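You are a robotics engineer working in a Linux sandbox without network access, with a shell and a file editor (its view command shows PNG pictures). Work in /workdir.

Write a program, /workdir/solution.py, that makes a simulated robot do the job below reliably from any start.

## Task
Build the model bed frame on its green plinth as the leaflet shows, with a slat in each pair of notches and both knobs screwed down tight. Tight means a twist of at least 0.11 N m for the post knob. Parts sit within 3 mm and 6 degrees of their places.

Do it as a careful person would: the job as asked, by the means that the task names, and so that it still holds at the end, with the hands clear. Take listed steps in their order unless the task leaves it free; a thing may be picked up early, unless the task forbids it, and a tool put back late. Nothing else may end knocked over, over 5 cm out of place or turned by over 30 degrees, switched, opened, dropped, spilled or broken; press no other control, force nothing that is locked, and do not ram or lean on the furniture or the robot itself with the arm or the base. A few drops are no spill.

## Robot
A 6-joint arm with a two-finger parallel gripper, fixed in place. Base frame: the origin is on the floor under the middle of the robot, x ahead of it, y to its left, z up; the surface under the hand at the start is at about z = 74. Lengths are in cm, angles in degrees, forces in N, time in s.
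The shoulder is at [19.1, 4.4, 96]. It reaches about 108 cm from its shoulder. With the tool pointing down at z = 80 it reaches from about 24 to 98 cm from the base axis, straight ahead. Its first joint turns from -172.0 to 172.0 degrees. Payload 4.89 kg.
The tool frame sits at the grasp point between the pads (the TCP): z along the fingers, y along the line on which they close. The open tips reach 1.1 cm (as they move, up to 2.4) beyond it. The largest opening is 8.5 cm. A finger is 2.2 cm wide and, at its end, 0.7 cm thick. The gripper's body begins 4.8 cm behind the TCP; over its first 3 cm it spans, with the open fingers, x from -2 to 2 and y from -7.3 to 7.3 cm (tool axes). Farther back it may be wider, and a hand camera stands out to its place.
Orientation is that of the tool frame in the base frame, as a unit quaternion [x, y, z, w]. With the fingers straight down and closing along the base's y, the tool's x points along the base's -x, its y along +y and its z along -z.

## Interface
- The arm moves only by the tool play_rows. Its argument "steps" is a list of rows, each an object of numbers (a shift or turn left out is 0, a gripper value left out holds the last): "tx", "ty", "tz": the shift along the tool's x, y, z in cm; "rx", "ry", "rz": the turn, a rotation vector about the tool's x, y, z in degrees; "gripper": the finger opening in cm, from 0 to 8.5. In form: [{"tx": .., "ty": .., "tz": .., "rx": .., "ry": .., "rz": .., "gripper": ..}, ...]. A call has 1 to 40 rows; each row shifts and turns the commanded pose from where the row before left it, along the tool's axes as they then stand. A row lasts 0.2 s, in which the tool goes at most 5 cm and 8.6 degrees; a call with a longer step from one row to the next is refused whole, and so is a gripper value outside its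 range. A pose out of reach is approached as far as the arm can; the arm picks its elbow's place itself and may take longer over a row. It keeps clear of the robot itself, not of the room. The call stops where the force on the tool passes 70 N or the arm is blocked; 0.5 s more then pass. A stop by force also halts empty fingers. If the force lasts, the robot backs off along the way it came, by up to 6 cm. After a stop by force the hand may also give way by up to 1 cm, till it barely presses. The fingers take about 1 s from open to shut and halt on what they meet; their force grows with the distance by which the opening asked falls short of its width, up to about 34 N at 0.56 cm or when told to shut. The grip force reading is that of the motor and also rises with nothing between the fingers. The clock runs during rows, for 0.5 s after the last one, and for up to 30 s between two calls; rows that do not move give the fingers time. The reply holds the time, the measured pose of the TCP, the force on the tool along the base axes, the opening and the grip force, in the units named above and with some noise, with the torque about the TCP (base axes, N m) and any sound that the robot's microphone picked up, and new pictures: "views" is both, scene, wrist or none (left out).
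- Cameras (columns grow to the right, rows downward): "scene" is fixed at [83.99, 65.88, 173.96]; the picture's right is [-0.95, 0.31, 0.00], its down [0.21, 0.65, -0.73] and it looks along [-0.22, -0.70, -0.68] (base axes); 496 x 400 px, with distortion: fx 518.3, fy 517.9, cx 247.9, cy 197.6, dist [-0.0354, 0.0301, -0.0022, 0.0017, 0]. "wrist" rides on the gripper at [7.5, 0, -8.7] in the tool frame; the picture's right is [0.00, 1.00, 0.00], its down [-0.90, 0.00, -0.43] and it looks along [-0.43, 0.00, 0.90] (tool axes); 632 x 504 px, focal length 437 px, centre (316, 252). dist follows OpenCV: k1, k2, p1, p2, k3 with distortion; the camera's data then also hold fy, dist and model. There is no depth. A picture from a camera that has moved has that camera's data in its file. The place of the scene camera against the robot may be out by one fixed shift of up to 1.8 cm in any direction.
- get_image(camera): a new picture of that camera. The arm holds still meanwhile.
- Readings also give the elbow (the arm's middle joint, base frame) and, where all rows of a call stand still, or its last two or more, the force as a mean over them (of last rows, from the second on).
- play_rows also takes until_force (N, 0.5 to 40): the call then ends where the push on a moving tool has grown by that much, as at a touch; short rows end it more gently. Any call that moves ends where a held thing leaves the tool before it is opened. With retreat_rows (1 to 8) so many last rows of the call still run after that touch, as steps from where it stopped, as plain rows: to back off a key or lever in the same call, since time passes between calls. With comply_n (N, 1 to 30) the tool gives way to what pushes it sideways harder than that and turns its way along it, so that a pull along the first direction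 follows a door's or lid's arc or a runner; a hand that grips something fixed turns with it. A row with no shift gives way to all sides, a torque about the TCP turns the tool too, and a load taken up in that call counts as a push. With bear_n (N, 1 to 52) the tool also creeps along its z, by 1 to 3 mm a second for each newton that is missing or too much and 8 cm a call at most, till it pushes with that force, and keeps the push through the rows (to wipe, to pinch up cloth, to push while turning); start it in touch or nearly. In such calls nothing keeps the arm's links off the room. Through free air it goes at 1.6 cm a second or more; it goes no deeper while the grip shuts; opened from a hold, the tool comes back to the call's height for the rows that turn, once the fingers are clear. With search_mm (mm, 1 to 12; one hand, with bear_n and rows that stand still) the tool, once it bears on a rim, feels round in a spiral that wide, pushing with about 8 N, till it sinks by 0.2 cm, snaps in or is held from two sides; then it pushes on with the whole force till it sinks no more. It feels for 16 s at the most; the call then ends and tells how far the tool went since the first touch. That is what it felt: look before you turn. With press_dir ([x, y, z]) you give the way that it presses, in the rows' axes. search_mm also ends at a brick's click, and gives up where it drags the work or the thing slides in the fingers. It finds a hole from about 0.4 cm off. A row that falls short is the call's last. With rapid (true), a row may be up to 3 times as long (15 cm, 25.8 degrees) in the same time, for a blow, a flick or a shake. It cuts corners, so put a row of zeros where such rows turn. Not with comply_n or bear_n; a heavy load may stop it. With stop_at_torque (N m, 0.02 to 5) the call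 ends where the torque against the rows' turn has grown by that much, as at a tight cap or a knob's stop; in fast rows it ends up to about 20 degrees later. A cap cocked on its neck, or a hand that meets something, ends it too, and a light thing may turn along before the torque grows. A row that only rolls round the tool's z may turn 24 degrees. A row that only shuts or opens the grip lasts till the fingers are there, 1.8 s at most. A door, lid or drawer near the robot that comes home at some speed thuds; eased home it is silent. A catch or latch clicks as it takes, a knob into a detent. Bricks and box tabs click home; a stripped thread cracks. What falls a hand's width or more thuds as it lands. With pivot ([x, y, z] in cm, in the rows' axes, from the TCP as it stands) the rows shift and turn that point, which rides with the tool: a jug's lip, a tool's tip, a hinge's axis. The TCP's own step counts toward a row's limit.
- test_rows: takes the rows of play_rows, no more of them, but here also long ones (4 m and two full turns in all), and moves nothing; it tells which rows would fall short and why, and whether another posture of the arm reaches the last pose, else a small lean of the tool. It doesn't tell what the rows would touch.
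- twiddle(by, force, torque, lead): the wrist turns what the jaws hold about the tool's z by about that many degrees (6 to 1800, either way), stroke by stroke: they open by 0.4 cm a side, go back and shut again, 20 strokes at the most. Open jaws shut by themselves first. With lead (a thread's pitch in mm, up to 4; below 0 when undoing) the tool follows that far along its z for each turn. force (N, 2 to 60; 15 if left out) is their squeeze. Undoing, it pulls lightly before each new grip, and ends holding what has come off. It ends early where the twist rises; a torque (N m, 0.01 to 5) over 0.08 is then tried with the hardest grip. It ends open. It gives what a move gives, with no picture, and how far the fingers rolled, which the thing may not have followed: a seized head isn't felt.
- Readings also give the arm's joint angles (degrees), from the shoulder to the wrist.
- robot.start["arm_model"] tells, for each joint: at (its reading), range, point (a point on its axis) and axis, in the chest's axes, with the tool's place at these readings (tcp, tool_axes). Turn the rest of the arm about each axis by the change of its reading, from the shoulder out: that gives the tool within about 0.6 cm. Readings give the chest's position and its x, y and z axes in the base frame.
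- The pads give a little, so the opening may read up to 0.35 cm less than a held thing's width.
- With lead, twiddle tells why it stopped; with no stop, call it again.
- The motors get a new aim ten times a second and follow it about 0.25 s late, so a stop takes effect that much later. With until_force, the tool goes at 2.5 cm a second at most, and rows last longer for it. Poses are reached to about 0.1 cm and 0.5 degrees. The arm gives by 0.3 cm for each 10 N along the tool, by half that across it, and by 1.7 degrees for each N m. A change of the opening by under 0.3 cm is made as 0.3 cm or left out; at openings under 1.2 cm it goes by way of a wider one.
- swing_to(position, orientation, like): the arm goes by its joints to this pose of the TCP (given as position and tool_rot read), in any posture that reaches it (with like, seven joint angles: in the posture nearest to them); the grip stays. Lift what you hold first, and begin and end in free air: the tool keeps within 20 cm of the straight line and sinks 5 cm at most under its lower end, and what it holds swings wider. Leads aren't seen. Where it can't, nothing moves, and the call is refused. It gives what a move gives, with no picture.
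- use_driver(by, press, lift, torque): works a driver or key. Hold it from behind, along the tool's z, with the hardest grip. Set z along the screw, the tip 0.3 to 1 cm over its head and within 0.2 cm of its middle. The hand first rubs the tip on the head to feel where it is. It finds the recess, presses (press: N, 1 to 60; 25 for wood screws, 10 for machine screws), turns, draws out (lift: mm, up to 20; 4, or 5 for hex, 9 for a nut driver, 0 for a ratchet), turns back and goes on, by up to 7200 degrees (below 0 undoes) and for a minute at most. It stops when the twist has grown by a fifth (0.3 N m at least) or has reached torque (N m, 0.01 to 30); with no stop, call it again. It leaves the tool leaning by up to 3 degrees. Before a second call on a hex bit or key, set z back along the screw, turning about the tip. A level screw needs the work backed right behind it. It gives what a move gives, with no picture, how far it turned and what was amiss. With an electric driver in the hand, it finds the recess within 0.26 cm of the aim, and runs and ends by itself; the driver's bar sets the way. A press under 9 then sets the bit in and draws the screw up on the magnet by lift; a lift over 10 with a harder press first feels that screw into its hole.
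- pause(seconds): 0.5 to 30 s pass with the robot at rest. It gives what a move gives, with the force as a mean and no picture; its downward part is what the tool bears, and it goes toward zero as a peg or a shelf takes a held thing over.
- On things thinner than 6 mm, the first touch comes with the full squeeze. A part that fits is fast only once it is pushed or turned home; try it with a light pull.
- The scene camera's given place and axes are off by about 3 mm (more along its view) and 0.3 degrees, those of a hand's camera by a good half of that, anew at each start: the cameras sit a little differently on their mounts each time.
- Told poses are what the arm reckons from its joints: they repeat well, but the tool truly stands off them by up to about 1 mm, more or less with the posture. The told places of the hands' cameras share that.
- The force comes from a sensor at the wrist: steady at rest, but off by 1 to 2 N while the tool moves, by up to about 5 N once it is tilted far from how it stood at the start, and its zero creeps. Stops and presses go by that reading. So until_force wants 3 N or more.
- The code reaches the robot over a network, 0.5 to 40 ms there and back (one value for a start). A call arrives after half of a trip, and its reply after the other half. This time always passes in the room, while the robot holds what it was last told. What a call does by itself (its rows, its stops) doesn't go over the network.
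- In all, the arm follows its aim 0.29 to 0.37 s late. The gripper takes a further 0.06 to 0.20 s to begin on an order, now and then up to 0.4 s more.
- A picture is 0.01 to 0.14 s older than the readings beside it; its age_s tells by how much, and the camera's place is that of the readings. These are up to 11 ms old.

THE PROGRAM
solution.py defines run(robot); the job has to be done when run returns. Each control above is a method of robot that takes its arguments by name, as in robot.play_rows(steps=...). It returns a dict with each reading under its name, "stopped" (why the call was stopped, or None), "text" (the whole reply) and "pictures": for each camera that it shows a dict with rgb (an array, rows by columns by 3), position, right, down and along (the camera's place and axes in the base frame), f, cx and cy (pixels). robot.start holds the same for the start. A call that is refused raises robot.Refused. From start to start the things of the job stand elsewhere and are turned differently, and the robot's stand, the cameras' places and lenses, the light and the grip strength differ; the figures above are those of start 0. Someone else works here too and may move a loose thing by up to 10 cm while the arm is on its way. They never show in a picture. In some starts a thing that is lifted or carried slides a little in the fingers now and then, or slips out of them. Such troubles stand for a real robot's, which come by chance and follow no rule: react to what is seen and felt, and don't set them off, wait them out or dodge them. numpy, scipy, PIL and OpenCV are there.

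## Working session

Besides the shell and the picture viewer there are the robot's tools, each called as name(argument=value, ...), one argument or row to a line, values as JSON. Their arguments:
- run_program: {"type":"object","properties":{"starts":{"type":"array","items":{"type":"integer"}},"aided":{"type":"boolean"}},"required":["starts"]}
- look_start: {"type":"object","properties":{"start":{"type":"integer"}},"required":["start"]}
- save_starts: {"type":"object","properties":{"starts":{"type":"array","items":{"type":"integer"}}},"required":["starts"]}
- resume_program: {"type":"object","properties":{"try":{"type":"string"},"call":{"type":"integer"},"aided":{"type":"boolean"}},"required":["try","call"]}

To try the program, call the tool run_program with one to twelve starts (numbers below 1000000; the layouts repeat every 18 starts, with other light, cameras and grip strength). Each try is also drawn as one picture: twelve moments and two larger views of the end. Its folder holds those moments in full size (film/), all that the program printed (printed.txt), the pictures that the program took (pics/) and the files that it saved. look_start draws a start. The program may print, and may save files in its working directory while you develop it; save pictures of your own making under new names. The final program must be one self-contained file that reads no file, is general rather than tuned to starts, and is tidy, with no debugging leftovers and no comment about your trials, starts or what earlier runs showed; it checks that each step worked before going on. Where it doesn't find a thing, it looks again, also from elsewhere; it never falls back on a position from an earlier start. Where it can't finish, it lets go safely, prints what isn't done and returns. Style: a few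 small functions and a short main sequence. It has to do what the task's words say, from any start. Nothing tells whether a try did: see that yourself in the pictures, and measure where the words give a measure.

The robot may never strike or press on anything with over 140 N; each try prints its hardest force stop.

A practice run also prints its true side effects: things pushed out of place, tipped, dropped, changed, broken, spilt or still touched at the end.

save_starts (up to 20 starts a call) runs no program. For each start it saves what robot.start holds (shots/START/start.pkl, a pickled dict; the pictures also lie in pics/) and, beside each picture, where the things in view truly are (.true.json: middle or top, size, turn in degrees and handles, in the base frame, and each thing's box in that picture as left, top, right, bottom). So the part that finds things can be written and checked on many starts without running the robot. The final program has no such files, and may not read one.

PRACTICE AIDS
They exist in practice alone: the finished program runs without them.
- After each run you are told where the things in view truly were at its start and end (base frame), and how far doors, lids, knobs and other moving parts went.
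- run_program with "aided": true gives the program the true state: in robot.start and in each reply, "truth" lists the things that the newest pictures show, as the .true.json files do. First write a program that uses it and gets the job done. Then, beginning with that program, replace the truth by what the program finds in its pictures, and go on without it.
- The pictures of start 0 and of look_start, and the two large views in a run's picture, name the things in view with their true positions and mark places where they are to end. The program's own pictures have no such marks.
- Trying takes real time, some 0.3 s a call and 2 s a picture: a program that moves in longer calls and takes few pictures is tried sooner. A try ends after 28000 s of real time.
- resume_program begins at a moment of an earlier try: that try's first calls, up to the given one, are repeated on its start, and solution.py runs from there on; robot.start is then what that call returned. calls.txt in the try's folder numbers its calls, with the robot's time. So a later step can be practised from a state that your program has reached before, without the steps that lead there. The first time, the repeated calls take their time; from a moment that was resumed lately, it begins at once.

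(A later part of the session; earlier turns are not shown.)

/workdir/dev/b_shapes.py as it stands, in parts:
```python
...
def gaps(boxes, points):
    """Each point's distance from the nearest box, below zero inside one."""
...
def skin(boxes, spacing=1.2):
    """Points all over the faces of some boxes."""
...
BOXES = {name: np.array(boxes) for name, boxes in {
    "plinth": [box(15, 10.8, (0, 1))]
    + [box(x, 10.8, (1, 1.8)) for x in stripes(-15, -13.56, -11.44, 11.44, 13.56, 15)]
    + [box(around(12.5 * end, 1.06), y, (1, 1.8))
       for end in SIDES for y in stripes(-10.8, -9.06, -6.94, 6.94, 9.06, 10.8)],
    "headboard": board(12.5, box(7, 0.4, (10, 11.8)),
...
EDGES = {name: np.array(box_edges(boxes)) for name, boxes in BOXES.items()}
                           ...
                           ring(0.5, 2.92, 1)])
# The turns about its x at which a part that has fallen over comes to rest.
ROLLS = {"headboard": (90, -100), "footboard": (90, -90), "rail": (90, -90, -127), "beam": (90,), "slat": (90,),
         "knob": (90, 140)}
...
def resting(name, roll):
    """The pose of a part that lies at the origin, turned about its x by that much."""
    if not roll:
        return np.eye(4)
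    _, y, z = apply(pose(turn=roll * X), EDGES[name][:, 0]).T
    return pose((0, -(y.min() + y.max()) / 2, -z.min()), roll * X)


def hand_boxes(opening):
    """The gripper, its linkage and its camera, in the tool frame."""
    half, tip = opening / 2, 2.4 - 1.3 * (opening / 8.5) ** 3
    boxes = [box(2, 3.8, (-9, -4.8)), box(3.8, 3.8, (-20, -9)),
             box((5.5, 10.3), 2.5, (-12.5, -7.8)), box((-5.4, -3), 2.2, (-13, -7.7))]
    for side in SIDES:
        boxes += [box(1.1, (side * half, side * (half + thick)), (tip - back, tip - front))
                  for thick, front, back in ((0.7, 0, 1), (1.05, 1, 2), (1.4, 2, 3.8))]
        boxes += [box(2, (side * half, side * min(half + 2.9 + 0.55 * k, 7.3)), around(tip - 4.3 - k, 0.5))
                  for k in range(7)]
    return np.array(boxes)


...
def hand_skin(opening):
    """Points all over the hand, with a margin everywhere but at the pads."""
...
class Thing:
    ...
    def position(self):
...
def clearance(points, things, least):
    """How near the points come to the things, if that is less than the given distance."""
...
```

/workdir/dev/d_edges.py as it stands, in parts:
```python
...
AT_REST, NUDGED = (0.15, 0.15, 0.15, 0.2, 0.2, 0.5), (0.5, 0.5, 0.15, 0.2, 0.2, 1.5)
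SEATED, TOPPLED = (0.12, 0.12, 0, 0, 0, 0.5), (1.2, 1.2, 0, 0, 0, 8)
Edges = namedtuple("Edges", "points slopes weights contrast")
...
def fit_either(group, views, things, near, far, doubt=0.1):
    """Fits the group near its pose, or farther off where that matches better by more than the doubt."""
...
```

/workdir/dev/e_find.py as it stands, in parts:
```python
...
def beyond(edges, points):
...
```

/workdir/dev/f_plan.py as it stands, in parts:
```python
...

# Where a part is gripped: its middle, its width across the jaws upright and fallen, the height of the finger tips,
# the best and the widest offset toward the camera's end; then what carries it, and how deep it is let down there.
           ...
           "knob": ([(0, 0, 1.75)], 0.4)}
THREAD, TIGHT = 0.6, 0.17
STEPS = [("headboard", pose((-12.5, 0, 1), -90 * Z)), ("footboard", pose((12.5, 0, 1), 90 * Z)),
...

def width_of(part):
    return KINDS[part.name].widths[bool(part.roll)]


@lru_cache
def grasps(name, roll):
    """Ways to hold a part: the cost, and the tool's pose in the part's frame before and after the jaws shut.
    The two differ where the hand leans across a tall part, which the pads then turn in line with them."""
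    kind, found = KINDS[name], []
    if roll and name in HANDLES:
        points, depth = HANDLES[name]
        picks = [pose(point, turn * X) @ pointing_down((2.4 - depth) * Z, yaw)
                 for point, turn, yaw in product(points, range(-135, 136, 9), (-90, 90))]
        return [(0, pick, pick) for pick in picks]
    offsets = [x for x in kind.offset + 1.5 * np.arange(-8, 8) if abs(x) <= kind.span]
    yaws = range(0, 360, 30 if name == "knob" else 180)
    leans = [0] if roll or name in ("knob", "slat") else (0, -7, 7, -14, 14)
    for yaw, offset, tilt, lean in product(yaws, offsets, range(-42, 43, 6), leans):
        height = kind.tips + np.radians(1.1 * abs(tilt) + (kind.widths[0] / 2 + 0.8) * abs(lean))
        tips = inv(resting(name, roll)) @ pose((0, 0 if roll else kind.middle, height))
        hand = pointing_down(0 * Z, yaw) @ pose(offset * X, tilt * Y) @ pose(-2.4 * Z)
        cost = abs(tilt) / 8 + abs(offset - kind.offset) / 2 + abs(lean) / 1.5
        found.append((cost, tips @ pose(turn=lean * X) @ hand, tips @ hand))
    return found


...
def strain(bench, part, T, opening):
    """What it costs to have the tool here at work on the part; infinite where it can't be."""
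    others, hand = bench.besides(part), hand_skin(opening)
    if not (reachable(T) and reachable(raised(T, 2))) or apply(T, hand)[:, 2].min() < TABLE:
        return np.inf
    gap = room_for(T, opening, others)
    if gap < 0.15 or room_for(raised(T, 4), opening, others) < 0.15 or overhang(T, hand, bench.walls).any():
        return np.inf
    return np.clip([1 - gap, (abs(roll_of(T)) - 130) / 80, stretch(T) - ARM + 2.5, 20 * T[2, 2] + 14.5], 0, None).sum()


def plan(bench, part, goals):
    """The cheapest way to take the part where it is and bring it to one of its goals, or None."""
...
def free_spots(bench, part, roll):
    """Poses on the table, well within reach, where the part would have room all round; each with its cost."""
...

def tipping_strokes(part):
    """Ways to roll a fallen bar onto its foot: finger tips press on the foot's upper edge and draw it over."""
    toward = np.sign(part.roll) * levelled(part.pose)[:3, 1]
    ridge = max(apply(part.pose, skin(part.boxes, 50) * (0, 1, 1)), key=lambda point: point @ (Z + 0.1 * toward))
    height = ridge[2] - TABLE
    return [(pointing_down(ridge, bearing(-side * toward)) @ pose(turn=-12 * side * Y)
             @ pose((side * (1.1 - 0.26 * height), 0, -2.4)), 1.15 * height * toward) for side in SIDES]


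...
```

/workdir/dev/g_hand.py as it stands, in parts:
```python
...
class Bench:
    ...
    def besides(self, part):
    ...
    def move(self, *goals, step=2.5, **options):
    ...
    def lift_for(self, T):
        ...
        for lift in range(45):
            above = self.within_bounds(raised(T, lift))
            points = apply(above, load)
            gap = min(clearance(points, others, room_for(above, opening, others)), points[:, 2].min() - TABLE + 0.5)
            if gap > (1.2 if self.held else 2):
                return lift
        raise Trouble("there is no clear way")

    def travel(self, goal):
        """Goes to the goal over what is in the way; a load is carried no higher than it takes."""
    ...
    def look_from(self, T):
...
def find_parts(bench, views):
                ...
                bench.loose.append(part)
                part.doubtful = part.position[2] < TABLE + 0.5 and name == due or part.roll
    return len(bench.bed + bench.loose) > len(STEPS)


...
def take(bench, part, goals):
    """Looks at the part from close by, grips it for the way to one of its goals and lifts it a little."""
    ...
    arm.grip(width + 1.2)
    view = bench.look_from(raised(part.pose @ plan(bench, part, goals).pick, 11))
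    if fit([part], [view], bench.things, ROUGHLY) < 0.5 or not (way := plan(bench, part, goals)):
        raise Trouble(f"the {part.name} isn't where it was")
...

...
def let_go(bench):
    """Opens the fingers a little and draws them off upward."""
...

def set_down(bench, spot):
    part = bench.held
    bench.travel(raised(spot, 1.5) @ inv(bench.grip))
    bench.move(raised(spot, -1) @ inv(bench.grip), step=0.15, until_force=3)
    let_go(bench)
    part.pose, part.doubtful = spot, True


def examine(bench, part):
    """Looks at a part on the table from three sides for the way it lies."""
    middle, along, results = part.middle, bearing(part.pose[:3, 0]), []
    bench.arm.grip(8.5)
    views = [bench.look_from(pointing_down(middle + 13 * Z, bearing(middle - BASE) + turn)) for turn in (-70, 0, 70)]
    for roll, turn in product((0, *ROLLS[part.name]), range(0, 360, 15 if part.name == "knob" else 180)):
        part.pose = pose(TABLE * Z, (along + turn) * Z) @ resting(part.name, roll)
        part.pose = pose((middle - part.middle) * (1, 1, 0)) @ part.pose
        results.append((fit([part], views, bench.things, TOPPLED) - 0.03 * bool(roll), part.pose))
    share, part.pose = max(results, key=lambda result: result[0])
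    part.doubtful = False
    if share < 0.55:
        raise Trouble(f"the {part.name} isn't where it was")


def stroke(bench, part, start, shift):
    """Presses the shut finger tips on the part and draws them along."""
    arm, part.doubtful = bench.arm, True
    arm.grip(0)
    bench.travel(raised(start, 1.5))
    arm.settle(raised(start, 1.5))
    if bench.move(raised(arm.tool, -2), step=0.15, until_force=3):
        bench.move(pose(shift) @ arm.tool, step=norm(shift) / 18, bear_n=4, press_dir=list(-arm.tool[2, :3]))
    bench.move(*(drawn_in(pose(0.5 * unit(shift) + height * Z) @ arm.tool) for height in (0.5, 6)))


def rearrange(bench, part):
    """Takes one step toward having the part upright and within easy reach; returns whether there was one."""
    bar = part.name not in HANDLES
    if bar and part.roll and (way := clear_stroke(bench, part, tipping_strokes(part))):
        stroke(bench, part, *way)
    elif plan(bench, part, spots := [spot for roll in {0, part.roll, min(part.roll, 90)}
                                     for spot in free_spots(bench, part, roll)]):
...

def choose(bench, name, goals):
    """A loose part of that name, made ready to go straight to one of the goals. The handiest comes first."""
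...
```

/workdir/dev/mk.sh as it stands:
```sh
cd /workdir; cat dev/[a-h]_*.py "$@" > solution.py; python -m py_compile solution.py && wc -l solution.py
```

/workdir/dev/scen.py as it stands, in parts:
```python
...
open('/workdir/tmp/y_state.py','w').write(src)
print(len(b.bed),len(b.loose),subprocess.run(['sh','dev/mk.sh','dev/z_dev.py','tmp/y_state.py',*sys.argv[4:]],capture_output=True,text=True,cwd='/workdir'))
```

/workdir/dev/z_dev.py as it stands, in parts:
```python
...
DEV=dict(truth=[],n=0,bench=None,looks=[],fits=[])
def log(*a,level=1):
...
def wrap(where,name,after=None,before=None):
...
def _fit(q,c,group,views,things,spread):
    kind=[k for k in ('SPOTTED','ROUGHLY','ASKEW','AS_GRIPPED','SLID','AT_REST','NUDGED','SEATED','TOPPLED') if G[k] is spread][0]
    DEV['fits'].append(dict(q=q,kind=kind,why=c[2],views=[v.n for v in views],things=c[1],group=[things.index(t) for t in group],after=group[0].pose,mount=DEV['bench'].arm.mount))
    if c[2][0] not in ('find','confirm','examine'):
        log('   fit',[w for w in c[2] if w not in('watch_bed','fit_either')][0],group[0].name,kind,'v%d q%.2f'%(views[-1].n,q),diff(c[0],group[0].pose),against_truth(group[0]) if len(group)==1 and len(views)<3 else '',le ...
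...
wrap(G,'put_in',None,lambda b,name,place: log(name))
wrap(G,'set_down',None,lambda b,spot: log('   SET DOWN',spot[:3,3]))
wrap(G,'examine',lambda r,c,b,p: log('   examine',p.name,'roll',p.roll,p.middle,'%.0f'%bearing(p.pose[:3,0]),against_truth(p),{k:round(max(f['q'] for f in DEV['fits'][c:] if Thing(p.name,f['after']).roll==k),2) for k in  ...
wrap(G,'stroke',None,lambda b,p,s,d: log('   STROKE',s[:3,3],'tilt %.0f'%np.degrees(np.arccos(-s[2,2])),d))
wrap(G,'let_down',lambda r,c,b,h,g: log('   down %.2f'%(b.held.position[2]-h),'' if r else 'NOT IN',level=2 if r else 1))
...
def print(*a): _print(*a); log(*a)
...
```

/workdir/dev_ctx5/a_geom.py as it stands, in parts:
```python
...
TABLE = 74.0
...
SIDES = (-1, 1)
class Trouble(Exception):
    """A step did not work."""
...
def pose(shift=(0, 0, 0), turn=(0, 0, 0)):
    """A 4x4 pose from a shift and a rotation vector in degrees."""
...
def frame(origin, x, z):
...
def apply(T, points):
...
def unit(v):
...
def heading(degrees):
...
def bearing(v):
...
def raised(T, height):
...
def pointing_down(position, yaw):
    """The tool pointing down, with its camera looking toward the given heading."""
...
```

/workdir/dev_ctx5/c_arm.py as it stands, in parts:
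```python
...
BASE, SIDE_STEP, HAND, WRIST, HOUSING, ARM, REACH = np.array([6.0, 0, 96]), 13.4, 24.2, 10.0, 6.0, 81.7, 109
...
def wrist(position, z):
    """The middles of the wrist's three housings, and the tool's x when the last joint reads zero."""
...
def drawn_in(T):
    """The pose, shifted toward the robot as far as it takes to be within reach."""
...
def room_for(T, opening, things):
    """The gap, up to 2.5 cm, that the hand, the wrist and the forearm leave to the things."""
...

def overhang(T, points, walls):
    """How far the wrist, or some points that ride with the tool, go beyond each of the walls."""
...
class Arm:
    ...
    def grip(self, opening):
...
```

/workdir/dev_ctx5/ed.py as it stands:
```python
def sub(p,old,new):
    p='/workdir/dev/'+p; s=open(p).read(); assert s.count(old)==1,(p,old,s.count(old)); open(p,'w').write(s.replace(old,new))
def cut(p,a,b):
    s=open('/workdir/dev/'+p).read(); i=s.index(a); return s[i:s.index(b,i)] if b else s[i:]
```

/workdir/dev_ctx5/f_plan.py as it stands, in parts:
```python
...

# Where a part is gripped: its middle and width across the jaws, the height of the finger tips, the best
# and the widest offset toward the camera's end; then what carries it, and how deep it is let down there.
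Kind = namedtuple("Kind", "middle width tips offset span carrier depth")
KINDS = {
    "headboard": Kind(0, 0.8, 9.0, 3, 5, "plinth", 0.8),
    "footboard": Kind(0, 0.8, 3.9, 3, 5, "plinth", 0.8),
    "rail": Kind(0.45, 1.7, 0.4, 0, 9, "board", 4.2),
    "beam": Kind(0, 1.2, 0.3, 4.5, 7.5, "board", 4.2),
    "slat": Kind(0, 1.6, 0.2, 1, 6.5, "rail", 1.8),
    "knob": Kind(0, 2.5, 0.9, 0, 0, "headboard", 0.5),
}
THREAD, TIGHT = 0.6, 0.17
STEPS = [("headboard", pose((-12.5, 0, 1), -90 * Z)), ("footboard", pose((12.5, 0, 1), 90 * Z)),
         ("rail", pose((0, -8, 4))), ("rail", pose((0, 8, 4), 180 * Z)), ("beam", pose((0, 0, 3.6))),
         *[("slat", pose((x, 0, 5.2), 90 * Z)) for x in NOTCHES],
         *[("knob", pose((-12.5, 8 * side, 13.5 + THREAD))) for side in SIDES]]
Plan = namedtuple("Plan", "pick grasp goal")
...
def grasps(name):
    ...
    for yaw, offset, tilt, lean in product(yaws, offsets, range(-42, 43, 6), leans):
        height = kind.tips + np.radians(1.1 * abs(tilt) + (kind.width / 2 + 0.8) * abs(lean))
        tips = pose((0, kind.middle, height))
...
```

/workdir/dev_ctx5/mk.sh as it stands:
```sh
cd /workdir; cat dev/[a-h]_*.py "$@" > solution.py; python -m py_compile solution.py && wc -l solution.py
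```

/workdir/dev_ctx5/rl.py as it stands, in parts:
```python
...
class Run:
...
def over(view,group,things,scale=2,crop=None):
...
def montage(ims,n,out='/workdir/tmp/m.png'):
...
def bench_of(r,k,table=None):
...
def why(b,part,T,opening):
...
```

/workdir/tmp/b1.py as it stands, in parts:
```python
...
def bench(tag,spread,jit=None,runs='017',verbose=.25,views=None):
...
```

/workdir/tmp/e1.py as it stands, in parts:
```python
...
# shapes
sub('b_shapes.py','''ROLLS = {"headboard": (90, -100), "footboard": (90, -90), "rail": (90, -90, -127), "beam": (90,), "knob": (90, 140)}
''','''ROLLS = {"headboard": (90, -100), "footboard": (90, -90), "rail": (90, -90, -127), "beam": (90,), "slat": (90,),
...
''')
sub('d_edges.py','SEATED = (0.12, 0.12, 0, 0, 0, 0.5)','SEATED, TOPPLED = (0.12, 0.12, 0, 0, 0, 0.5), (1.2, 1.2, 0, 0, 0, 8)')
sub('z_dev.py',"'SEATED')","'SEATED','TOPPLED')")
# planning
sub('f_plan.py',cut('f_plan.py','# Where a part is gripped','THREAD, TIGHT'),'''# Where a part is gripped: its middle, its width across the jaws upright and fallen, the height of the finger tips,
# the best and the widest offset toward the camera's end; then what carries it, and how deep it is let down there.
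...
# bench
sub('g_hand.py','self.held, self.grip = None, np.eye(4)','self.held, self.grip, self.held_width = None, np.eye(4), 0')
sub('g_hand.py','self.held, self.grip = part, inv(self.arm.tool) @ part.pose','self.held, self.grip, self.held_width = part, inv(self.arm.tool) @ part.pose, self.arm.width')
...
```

```bash
cd /workdir && cat > tmp/e2.py <<'E'
import sys; sys.path.insert(0,'/workdir/dev')
from ed import *
sub('b_shapes.py','min(half + 2.9 + 0.55 * k, 7.3)','min(half + 2.9 + 0.55 * k, 6 + 0.31 * half)')
sub('c_arm.py','def overhang(','''def over_table(T, opening):
    """How high the hand and the wrist keep over the table."""
    housings = wrist(T[:3, 3], T[:3, 2])[0]
    return min(apply(T, hand_skin(opening))[:, 2].min(), housings[:, 2].min() - HOUSING) - TABLE


def overhang(''')
sub('d_edges.py','SEATED, TOPPLED = (0.12, 0.12, 0, 0, 0, 0.5), (1.2, 1.2, 0, 0, 0, 8)','SEATED, TOPPLED, PROPPED = (0.12, 0.12, 0, 0, 0, 0.5), (1.4, 1.4, 0, 0, 0, 8), (1.4, 1.4, 1, 0, 5, 8)')
sub('z_dev.py',"'TOPPLED')","'TOPPLED','PROPPED')")
sub('z_dev.py',"not in ('find','confirm','examine')","not in ('find','confirm') and 'examine' not in c[2]")
sub('z_dev.py',"round(max(f['q'] for f in DEV['fits'][c:] if Thing(p.name,f['after']).roll==k),2)","round(float(max(f['q'] for f in DEV['fits'][c:] if Thing(p.name,f['after']).roll==k)),2)")
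sub('z_dev.py',"wrap(G,'stroke',None,lambda b,p,s,d: log('   STROKE'","wrap(G,'draw',None,lambda b,p,s,d: log('   DRAW'")
sub('z_dev.py',"log('   SET DOWN',spot[:3,3])","log('   SET DOWN',spot[:3,3],'roll %.0f'%np.degrees(np.arctan2(spot[2,1],spot[2,2])),'hand %.0f -> %.0f'%tuple(np.degrees(np.arccos(-T[2,2])) for T in (b.arm.tool,spot@inv(b.grip))))")
sub('f_plan.py',cut('f_plan.py','# Where a part is gripped','THREAD, TIGHT'),'''# Where a part is gripped: its middle and width across the jaws, the height of the finger tips, the best
# and the widest offset toward the camera's end; then what carries it, and how deep it is let down there.
Kind = namedtuple("Kind", "middle width tips offset span carrier depth")
KINDS = {
    "headboard": Kind(0, 0.8, 9.0, 3, 5, "plinth", 0.8),
    "footboard": Kind(0, 0.8, 3.9, 3, 5, "plinth", 0.8),
    "rail": Kind(0.45, 1.7, 0.4, 0, 9, "board", 4.2),
    "beam": Kind(0, 1.2, 0.3, 4.5, 7.5, "board", 4.2),
    "slat": Kind(0, 1.6, 0.2, 1, 6.5, "rail", 1.8),
    "knob": Kind(0, 2.5, 0.9, 0, 0, "headboard", 0.5),
}
# The other parts are bars. When one of these has fallen, the jaws close along its x: the points where they can,
# how far the tips go beyond them, and the width there.
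HANDLES = {"headboard": ([(-8, 0, 12.5), (8, 0, 12.5)], 0, 2), "footboard": ([(-8, 0, 7.2), (8, 0, 7.2)], 0.2, 2),
           "knob": ([(0, 0, 1.75)], 0.4, 2.5)}
''')
sub('f_plan.py',cut('f_plan.py','def width_of','    offsets = [x'),'''def width_of(part):
    if part.roll and part.name not in HANDLES:
        return round(np.ptp(apply(resting(part.name, part.roll), skin(part.boxes, 50))[:, 1]), 1)
    return HANDLES[part.name][2] if part.roll else KINDS[part.name].width


def handle_grasps(name):
    """Grasps that can stand a fallen part up by a turn about the line on which the jaws close."""
    points, depth, width = HANDLES[name]
    for point, turn, yaw in product(points, range(-135, 136, 9), (-90, 90)):
        pick = pose(point, turn * X) @ pointing_down((2.4 - depth) * Z, yaw)
        if gaps(hand_boxes(width + 0.5), apply(inv(pick), EDGES[name][:, 0])).min() > 0.1:
            yield 0, pick, pick


@lru_cache
def grasps(name, roll):
    """Ways to hold a part: the cost, and the tool's pose in the part's frame before and after the jaws shut.
    The two differ where the hand leans across a tall part, which the pads then turn in line with them."""
    if roll and name in HANDLES:
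        return list(handle_grasps(name))
    kind, found = KINDS[name], []
''')
sub('f_plan.py','kind.widths[0] / 2','kind.width / 2')
sub('f_plan.py','or apply(T, hand)[:, 2].min() < TABLE:','or over_table(T, opening) < 0:')
sub('f_plan.py',cut('f_plan.py','def tipping_strokes',None),'''def props(bench, part):
    """Poses from which a fallen bar tips onto its foot. One end rests on the plinth's edge, which leaves room
    for the lower finger as the hand leans over."""
    plinth, half, found = bench.bed[0], part.boxes[0, 1, 0], []
    edges = [(15 * side, y, 90 - 90 * side) for side in SIDES for y in (-4, 0, 4)]
    edges += [(x, 10.8 * side, 90 * side) for side in SIDES for x in (-8, -4, 0, 4, 8)]
    for (x, y, outward), swing, end in product(edges, (-25, 0, 25), (0, 180)):
        ramp = plinth.pose @ pose((x, y, 1.8), (outward + swing) * Z) @ pose(turn=99 / (2 * half - 1.4) * Y)
        spot = ramp @ pose((half - 1.4) * X, end * Z) @ resting(part.name, 25 * np.sign(part.roll))
        points = apply(spot, skin(part.boxes))
        if beyond(bench.table, points).max() < -3 and clearance(points, bench.besides(part)[1:], 1) > 0.4:
            found.append((abs(swing) / 25, spot))
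    return found


def stroke_for(bench, part):
    """A way to draw a bar toward the robot with the finger tips on its nearer end: their pose and shift; or None."""
    _, half, height = part.boxes[0, 1, ::-1][::-1][[1, 0, 2]]
    end = min((apply(part.pose, np.array([end * (half - 1.2), 0, height])) for end in SIDES), key=norm)
    ahead, outline = bearing(end - BASE), apply(part.pose, skin(part.boxes))
    for turn, tilt in product((0, 30, -30, 60, -60), range(6, 49, 6)):
        start, shift = pointing_down(end, ahead) @ pose(turn=-tilt * Y) @ pose((-1.1, 0, -2.4)), -8 * heading(ahead + turn)
        path = np.vstack([outline + share * shift for share in np.linspace(0.2, 1.2, 6)])
        if (strain(bench, part, start, 0) + strain(bench, part, pose(shift) @ start, 0) < np.inf
                and clearance(path, bench.besides(part), 1) > 0.2):
            return start, shift
    return None


''')
sub('f_plan.py','_, half, height = part.boxes[0, 1, ::-1][::-1][[1, 0, 2]]','half, _, height = part.boxes[0, 1]')
sub('g_hand.py',cut('g_hand.py','            points = apply(above, load)','                return lift'),'''            points = apply(above, load)
            gap = clearance(points, others, room_for(above, opening, others))
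            if gap > (1.2 if self.held else 2) and min(points[:, 2].min() - TABLE, over_table(above, opening)) > 0.7:
''')
sub('g_hand.py','part.doubtful = part.position[2] < TABLE + 0.5 and name == due or part.roll','part.doubtful = name == due or part.roll != 0')
sub('g_hand.py','''    view = bench.look_from(raised(part.pose @ plan(bench, part, goals).pick, 11))
''','''    pick = part.pose @ plan(bench, part, goals).pick
    view = bench.look_from(pose(11 * unit(Z - pick[:3, 2])) @ pick)
''')
sub('g_hand.py',cut('g_hand.py','def set_down','def choose'),'''def set_down(bench, spot):
    """Lowers the part onto the spot and draws the fingers back the way they point."""
    arm, part = bench.arm, bench.held
    bench.travel(raised(spot, 1.5) @ inv(bench.grip))
    bench.move(raised(spot, -0.3) @ inv(bench.grip), step=0.1, until_force=3)
    arm.grip(arm.width + 0.5)
    part.pose, part.doubtful, bench.held = spot, True, None
    bench.move(drawn_in(arm.tool @ pose(-3 * Z)), step=0.5)
    let_go(bench)


def examine(bench, part):
    """Looks at a loose part from three sides for the way it lies."""
    middle, along, results = part.middle, part.pose[:3, 0], []
    low = apply(part.pose, EDGES[part.name][:, 0] * (0, 1, 1))[:, 2].min()
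    ground = frame([*middle[:2], max(low, TABLE)], along, unit(Z - along[2] * along))
    bench.arm.grip(8.5)
    views = [bench.look_from(pointing_down(middle + 13 * Z, bearing(middle - BASE) + turn)) for turn in (-70, 0, 70)]
    for roll, turn in product((0, *ROLLS[part.name]), range(0, 360, 15 if part.name == "knob" else 180)):
        part.pose = ground @ pose(turn=turn * Z) @ resting(part.name, roll)
        results.append((fit_either([part], views, bench.things, TOPPLED, PROPPED) - 0.03 * bool(roll), part.pose))
    share, part.pose = max(results, key=lambda result: result[0])
    part.doubtful = False
    if share < 0.55:
        raise Trouble(f"the {part.name} isn't where it was")


def draw(bench, part, start, shift):
    """Presses the shut finger tips on the part and draws it along."""
    arm, part.doubtful = bench.arm, True
    arm.grip(0)
    bench.travel(raised(start, 1.5))
    if bench.move(raised(start, -0.5), step=0.15, until_force=3):
        bench.move(pose(shift) @ arm.tool, step=0.4, bear_n=6, press_dir=list(-arm.tool[2, :3]))
        part.pose = pose(shift) @ part.pose
    bench.move(drawn_in(raised(arm.tool, 6)))


def rearrange(bench, part):
    """Takes one step toward having the part upright and within easy reach; returns whether there was one."""
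    bar, rolls = part.name not in HANDLES, {0, part.roll, int(np.clip(part.roll, -90, 90))}
    spots = [spot for roll in rolls for spot in free_spots(bench, part, roll)]
    spots += props(bench, part) if bar and abs(part.roll) == 90 else []
    if plan(bench, part, spots):
        set_down(bench, take(bench, part, spots).goal)
    elif bar and not part.roll and (stroke := stroke_for(bench, part)):
        draw(bench, part, *stroke)
    else:
        return False
    return True


''')
E
./py tmp/e2.py; sh dev/mk.sh; cat > tmp/k2.py <<'E'
from rl import *
r=Run('024_start81'); k=len(r.fits)-1
r0=Run('023_start81'); b=bench_of(r0,len(r0.fits)-1)
part=min((p for p in b.loose if p.name=='rail'),key=lambda p:norm(p.position-(85,-17,74)))
for name,roll,yaw in [('rail',90,-46),('rail',90,134),('rail',-90,-46),('beam',90,-46),('slat',90,-46),('rail',-127,-46)]:
    p=Thing(name,pose((84.8,-17.4,74),yaw*Z)@resting(name,roll)); b.loose=[q for q in b.loose if q is not part]+[p]; part=p
    t0=time.time(); P=props(b,p); n=sum(bool(plan(b,p,[g])) for g in P[::4]); w=plan(b,p,P)
    print(name,roll,width_of(p),len(P),n*4,w and ((inv(b.bed[0].pose)@w.goal)[:3,3],w.grasp[:3,3],why(b,p,w.goal@w.grasp,width_of(p)+.5)),'%.1fs'%(time.time()-t0))
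E
./py tmp/k2.py
```

```text
1160 solution.py
rail 90 3.0 15 0 None 8.0s
rail 90 3.0 15 0 None 7.5s
rail -90 3.0 24 0 None 10.0s
beam 90 1.6 24 0 None 9.3s
slat 90 0.9 44 0 None 12.4s
rail -127 3.4 24 0 None 9.3s
```

```bash
cd /workdir && cat > tmp/k3.py <<'E'
from rl import *
r0=Run('023_start81'); b=bench_of(r0,len(r0.fits)-1)
part=min((p for p in b.loose if p.name=='rail'),key=lambda p:norm(p.position-(85,-17,74)))
for name,roll,yaw in [('rail',90,-46)]:
    p=Thing(name,pose((84.8,-17.4,74),yaw*Z)@resting(name,roll)); b.loose=[q for q in b.loose if q is not part]+[p]; part=p
    P=props(b,p)
    for c,g in P[:15:2]:
        print((inv(b.bed[0].pose)@g)[:3,3],g[2,:3])
        for cost,pick,gr in grasps(name,roll):
            if abs(gr[0,2])<.01 and abs(abs(gr[0,3])-6)<.1 and (g@gr)[2,3]>(g@gr@pose())[2,3]-1 and apply(g,gr[:3,3]*X)[2]>g[2,3]:
                T=g@gr; print('   ',gr[:3,3],why(b,p,T,3.5),'hous %.1f'%(wrist(T[:3,3],T[:3,2])[0][:,2].min()-80))
E
./py tmp/k3.py
```

```text
[-23.95    0.423   1.162] [0.082 0.42  0.904]
    [6.  2.4 1.5] str 42.5 roll -74 z -0.36 gap {'plinth': -0.5, 'headboard': -0.76, 'slat': 0.46} up -0.99 over [0. 0. 0.] hous -0.8
    [6.  2.4 1.5] str 42.5 roll 106 z -0.36 gap {'plinth': -0.5, 'headboard': -0.76, 'slat': 0.46} up -0.99 over [0. 0. 0.] hous -0.8
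[-23.95   -0.423   1.162] [-0.08   0.423  0.903]
    [-6.   2.4  1.5] str 78.9 roll 75 z -0.34 gap {'plinth': -0.5, 'headboard': -0.8} up -0.95 over [0. 0. 0.] hous 8.2
    [-6.   2.4  1.5] str 78.9 roll -105 z -0.34 gap {'plinth': -0.5, 'headboard': -0.8} up -0.95 over [0. 0. 0.] hous 8.2
[24.981 -3.774  1.162] [-0.081  0.419  0.904]
    [-6.   2.4  1.5] str 57.8 roll -79 z -0.36 gap {'footboard': -0.52, 'beam': -2.19} up 1.48 over [0. 0. 0.] hous -0.6
    [-6.   2.4  1.5] str 57.8 roll 101 z -0.36 gap {'footboard': 0.16, 'beam': -2.19} up 1.61 over [0. 0. 0.] hous -0.6
[23.95   0.423  1.162] [-0.081  0.419  0.904]
    [-6.   2.4  1.5] str 51.8 roll -95 z -0.36 gap {'plinth': -0.5, 'footboard': -0.79, 'beam': -2.56} up -0.95 over [0. 0. 0.] hous -1.0
    [-6.   2.4  1.5] str 51.8 roll 85 z -0.36 gap {'plinth': -0.5, 'footboard': -0.79, 'beam': -2.56} up -0.95 over [0. 0. 0.] hous -1.0
[24.981  0.226  1.162] [-0.081  0.419  0.904]
    [-6.   2.4  1.5] str 55.0 roll -77 z -0.36 gap {'footboard': -0.17, 'beam': -1.82} up 1.26 over [0. 0. 0.] hous -0.5
    [-6.   2.4  1.5] str 55.0 roll 103 z -0.36 gap {'footboard': 0.2, 'beam': -1.82} up 1.30 over [0. 0. 0.] hous -0.5
[23.95   4.423  1.162] [-0.081  0.419  0.904]
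    [-6.   2.4  1.5] str 48.8 roll -94 z -0.37 gap {'plinth': -0.49, 'footboard': -0.52, 'beam': -1.58} up -0.63 over [0. 0. 0.] hous -1.0
    [-6.   2.4  1.5] str 48.8 roll 86 z -0.37 gap {'plinth': -0.49, 'footboard': -0.52, 'beam': -1.58} up -0.63 over [0. 0. 0.] hous -1.0
[24.981  4.226  1.162] [-0.081  0.419  0.904]
    [-6.   2.4  1.5] str 52.3 roll -76 z -0.37 gap {'beam': -0.21} up 2.50 over [0. 0. 0.] hous -0.5
    [-6.   2.4  1.5] str 52.3 roll 104 z -0.37 gap {'beam': -0.21} up 2.50 over [0. 0. 0.] hous -0.5
[23.95   8.423  1.162] [-0.081  0.419  0.904]
    [-6.   2.4  1.5] str 45.8 roll -93 z -0.38 gap {'plinth': -0.39, 'beam': -0.53} up 0.85 over [0. 0. 0.] hous -1.0
    [-6.   2.4  1.5] str 45.8 roll 87 z -0.38 gap {'plinth': -0.39, 'beam': -0.53} up 0.85 over [0. 0. 0.] hous -1.0
```

```bash
cd /workdir && cat > tmp/e3.py <<'E'
import sys; sys.path.insert(0,'/workdir/dev')
from ed import *
sub('b_shapes.py','half + 2.9 + 0.55 * k','half + 2.9 + 0.47 * k')
sub('f_plan.py',cut('f_plan.py','    edges = [(15 * side','def stroke_for'),'''    edges = [(15 * side, y, 90 - 90 * side) for side in SIDES for y in np.linspace(-9, 9, 5)]
    edges += [(x, 10.8 * side, 90 * side) for side in SIDES for x in np.linspace(-13, 13, 7)]
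    rest = resting(part.name, 25 if part.name == "rail" and part.roll > 0 else 30 * np.sign(part.roll))
    for (x, y, outward), swing, end in product(edges, range(-40, 41, 20), (0, 180)):
        ramp = plinth.pose @ pose((x, y, 2.1), (outward + swing) * Z) @ pose(turn=103 / (2 * half - 1.4) * Y)
        spot = ramp @ pose((half - 1.4) * X, end * Z) @ rest
        points = apply(spot, skin(part.boxes))
        if beyond(bench.table, points).max() < -3 and clearance(points, bench.besides(part), 1) > 0.2:
            found.append((abs(swing) / 40, spot))
    return found


''')
sub('g_hand.py','raised(spot, -0.3) @ inv','raised(spot, -0.6) @ inv')
E
./py tmp/e3.py; cat > tmp/k2.py <<'E'
from rl import *
from multiprocessing import Pool
def one(d):
    r=Run(d.split('/')[-1]); out=d[-7:]
    ks=[k for k,f in enumerate(r.fits) if f['why'][0]=='take' and f['kind']=='ROUGHLY']
    seen=set()
    for k in ks:
        f=r.fits[k]; name=f['things'][f['group'][0]][0]
        if name not in('rail','beam'): continue
        b=bench_of(r,k)
        if len(b.bed) in seen: continue
        seen.add(len(b.bed))
        p=min((q for q in b.loose if q.name==name),key=lambda q:norm(q.position-f['after'][:3,3])); base=p.pose
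        for roll in ROLLS[name][:2]:
            p.pose=base@resting(name,roll)
            t0=time.time(); P=props(b,p); w=plan(b,p,P)
            out+=' | %s%d %d %s %.0fs'%(name,roll,len(P),'ok' if w else 'NO' if plan(b,p,free_spots(b,p,roll)) else 'far',time.time()-t0)
    return out
print('\n'.join(Pool(4).map(one,sorted(glob.glob('/workdir/runs/023_*')))))
E
nproc; time ./py tmp/k2.py
```

```text
2
start72 | rail90 74 ok 56s | rail-90 70 ok 40s | rail90 105 ok 71s | rail-90 104 ok 56s | beam90 0 NO 6s
start73 | rail90 89 ok 78s | rail-90 87 ok 48s | rail90 90 ok 44s | rail-90 88 ok 35s | beam90 0 NO 6s
start74 | rail90 42 ok 20s | rail-90 42 ok 19s | rail90 92 ok 37s | rail-90 91 ok 27s | beam90 0 NO 10s
start75 | rail90 18 ok 14s | rail-90 17 ok 11s | rail90 37 ok 31s | rail-90 37 ok 23s | beam90 0 NO 11s
start76 | rail90 28 ok 14s | rail-90 27 ok 14s | rail90 47 ok 41s | rail-90 46 ok 32s | beam90 0 NO 9s
start77 | rail90 42 ok 32s | rail-90 42 ok 26s | rail90 65 ok 23s | rail-90 62 ok 18s | beam90 0 NO 8s
start78 | rail90 59 ok 30s | rail-90 59 ok 36s | rail90 107 ok 51s | rail-90 105 ok 45s | beam90 0 NO 6s
start79 | rail90 22 ok 14s | rail-90 21 ok 11s | rail90 40 ok 21s | rail-90 52 ok 15s | beam90 0 NO 6s
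start80 | rail90 96 ok 53s | rail-90 94 ok 39s | rail90 95 ok 36s | rail-90 94 ok 23s | beam90 0 NO 3s
start81 | rail90 60 ok 42s | rail-90 58 ok 17s
start82 | rail90 59 ok 42s | rail-90 60 ok 30s | rail90 79 ok 19s | rail-90 76 ok 11s | beam90 0 NO 2s
start83 | rail90 13 ok 13s | rail-90 11 ok 10s | rail90 40 ok 35s | rail-90 39 ok 21s | beam90 0 NO 4s
real	6m49.812s
user	13m0.278s
sys	0m22.259s
```

```bash
cd /workdir && cat > tmp/e4.py <<'E'
import sys; sys.path.insert(0,'/workdir/dev')
from ed import *
sub('b_shapes.py','# The turns about its x','''CORNERS = {name: EDGES[name][:, 0] if name == "knob" else skin(boxes, 50) for name, boxes in BOXES.items()}
# The turns about its x''')
sub('b_shapes.py','apply(pose(turn=roll * X), EDGES[name][:, 0]).T','apply(pose(turn=roll * X), CORNERS[name]).T')
sub('f_plan.py','skin(part.boxes, 50))[:, 1]','CORNERS[part.name])[:, 1]')
sub('g_hand.py','EDGES[part.name][:, 0] * (0, 1, 1)','CORNERS[part.name] * (0, 1, 1)')
E
./py tmp/e4.py; sed -i "s/not in('rail','beam')/!='beam'/" tmp/k2.py; sed -i 's/Pool(4)/Pool(2)/' tmp/k2.py; time ./py tmp/k2.py; ./py dev/scen.py 023_start81 320 1 | tail -1; awk '$2>310 && $2<316' runs/024_start81/calls.txt
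```

```text
start72 | beam90 97 ok 1s
start73 | beam90 85 ok 9s
start74 | beam90 88 ok 8s
start75 | beam90 39 ok 4s
start76 | beam90 38 ok 5s
start77 | beam90 54 ok 5s
start78 | beam90 97 ok 6s
start79 | beam90 68 ok 5s
start80 | beam90 92 ok 2s
start81
start82 | beam90 69 ok 6s
start83 | beam90 35 ok 4s
3 10 CompletedProcess(args=['sh', 'dev/mk.sh', 'dev/z_dev.py', 'tmp/y_state.py'], returncode=0, stdout='1256 solution.py\n', stderr='')
111 311.9 s play_rows
112 311.9 s get_image
113 315.3 s play_rows
114 315.3 s get_image
real	0m43.855s
user	1m12.181s
sys	0m1.490s
```

```bash
cd /workdir && ./py dev/scen.py 023_start81 235 1 | tail -1
```

```text
3 11 CompletedProcess(args=['sh', 'dev/mk.sh', 'dev/z_dev.py', 'tmp/y_state.py'], returncode=0, stdout='1256 solution.py\n', stderr='')
```

resume_program(
  try="023_start81",
  call=85,
  aided=true,
)

```text
start 81: the program ran to its end; ended at 532 s after 80 calls; force stops 0; side effects: none; picture: runs/031_start81/film.png
truly, at the start (base frame, cm): model plinth middle [66.7, -30.6, 74.9], turned 42.0 degrees; model headboard middle [92.6, -7.5, 80.8], turned -132.0 degrees; model footboard middle [54.0, -49.5, 77.6], turned 48.0 degrees; side rail middle [101.5, 2.6, 75.5], turned 94.0 degrees; side rail middle [85.8, -16.5, 75.5], turned -47.0 degrees; center beam middle [61.4, -11.4, 74.8], turned -142.0 degrees; bed slat middle [39.3, -39.3, 74.4], turned -167.0 degrees; bed slat middle [34.0, -59.8, 74.4], turned 49.0 degrees; bed slat middle [36.1, -52.9, 74.4], turned -120.0 degrees; bed slat middle [72.8, -46.4, 74.4], turned -56.0 degrees; bed slat middle [46.5, -76.3, 74.4], turned -140.0 degrees; bed slat middle [56.6, -61.1, 74.4], turned -137.0 degrees; post knob middle [73.8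, -2.5, 75.4], turned -114.0 degrees; post knob middle [79.1, -0.4, 75.4], turned 52.0 degrees
truly, at the end (base frame, cm): model plinth middle [66.7, -30.6, 74.9], turned 42.0 degrees; model headboard middle [58.0, -38.5, 81.8], turned 42.0 degrees; model footboard middle [75.5, -22.7, 78.6], turned -138.0 degrees; side rail middle [101.5, 2.6, 75.5], turned 94.0 degrees; side rail middle [71.8, -36.2, 79.5], turned 42.0 degrees; center beam middle [61.4, -11.4, 74.8], turned -142.0 degrees; bed slat middle [38.9, -38.8, 74.4], turned -168.0 degrees; bed slat middle [34.0, -59.8, 74.4], turned 49.0 degrees; bed slat middle [36.1, -52.9, 74.4], turned -120.0 degrees; bed slat middle [72.8, -46.4, 74.4], turned -56.0 degrees; bed slat middle [46.5, -76.3, 74.4], turned -140.0 degrees; bed slat middle [56.6, -61.1, 74.4], turned -137.0 degrees; post knob middle [73.8, -2.5, 75.4], turned -114.0 degrees; post knob middle [79.1, -0.4, 75.4], turned 52.0 degrees; bed frame leaflet middle [94.1, -56.1, 87.3], turned -134.0 degrees
```

```bash
cd /workdir && grep -v "find slat\|map_table\|find knob" runs/031_start81/log.txt | cut -c1-170
```

```text
#  250.1    fit bed_is_there plinth ROUGHLY v0 q0.89 [ 0.12  0.03 -0.  ] [-0.   0.  -0.1] 
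#  287.4    find leaflet [ 94.5 -57.   74. ] -136 False
#  318.3    find rail [ 85.93 -16.28  74.4 ] -46 90
#  318.3    find rail [100.96   2.86  76.12] -86 -127
#  318.3    find beam [ 61.36 -11.47  74.  ] 38 0
   318.3 survey 3 11 [ 32.1 118.1  87.7 -46.5]
   318.3 rail
   362.0    examine rail roll 90 [ 84.83 -17.4   74.85] -46 truth [-0.02 -0.05  0.02] yaw -0.2 tilt 90 {0: 0.6, 90: 0.99, -90: 0.84, -127: 0.75}
#  400.8    fit take rail ROUGHLY v15 q1.00 [-0.03  0.    0.02] [-0. -0. -0.] truth [ 0.01 -0.05 -0.  ] yaw -0.2 tilt 90
#  416.0    fit take rail SEATED v16 q0.98 [-0.03  0.   -0.02] [-0.  0.  0.] truth [ 0.04 -0.05  0.02] yaw -0.2 tilt 90
   420.9    SET DOWN [ 45.44 -44.19  75.38] roll 25 hand 12 -> 64
   469.4    examine rail roll 0 [ 44.77 -43.72  76.71] -137 truth [ 0.02  0.65 -0.11] yaw -0.6 tilt 25 {0: 0.65, 90: 0.55, -90: 0.59, -127: 0.6}
#  487.2    fit take rail ROUGHLY v20 q0.56 [0.   0.22 0.  ] [ 0.   0.  -0.2] truth [ 0.01  0.43 -0.11] yaw -0.4 tilt 25
#  489.6    fit take rail SEATED v21 q0.48 [ 0.02 -0.02  0.  ] [ 0. -0. -0.] truth [-0.    0.45 -0.11] yaw -0.4 tilt 25
#  507.3    fit line_up rail AS_GRIPPED v22 q0.72 [-0.03 -0.01 -0.  ] [ 0.  0. -0.] truth [ 0.09 -0.06 -0.28] yaw -0.3 tilt 0
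#  507.3    fit line_up rail SLID v22 q0.97 [ 0.14  0.01 -0.32] [-0.  -0.3  0.1] truth [-0.08 -0.07  0.04] yaw -0.4 tilt 0
#  507.3    fit line_up plinth AT_REST v22 q0.85 [-0.02  0.01  0.03] [ 0. -0.  0.] 
#  507.3    fit line_up plinth NUDGED v22 q0.91 [-0.03  0.01  0.04] [ 0. -0.  0.] 
#  516.6    down -0.06 
#  532.0    fit confirm plinth AT_REST v24 q0.89 [-0.04  0.   -0.04] [ 0.1 -0.1 -0.1] 
#  532.0    fit confirm plinth NUDGED v24 q0.89 [-0.04  0.   -0.04] [ 0.1 -0.1 -0.1] 
#  532.0    fit confirm rail SEATED v24 q0.99 [-0.   -0.01  0.  ] [-0.  -0.   0.1] truth [-0.04 -0.01  0.06] yaw -0.5 tilt 0
#  532.0    fit confirm rail ASKEW v24 q0.99 [ 0.   -0.01  0.04] [-0.2 -0.1  0.1] truth [-0.04 -0.    0.02] yaw -0.5 tilt 0
   532.0 real 417 s cpu 119
```

```bash
cd /workdir && cat > tmp/k4.py <<'E'
from rl import *
r=Run('031_start81'); print(len(r.files),len(r.looks))
F=sorted(glob.glob(r.dir+'/pics/*_wrist.png'))[-len(r.looks):]
montage([cv2.imread(F[i]) for i in (17,18,19,20)],2)
E
./py tmp/k4.py
```

```text
24 25
```

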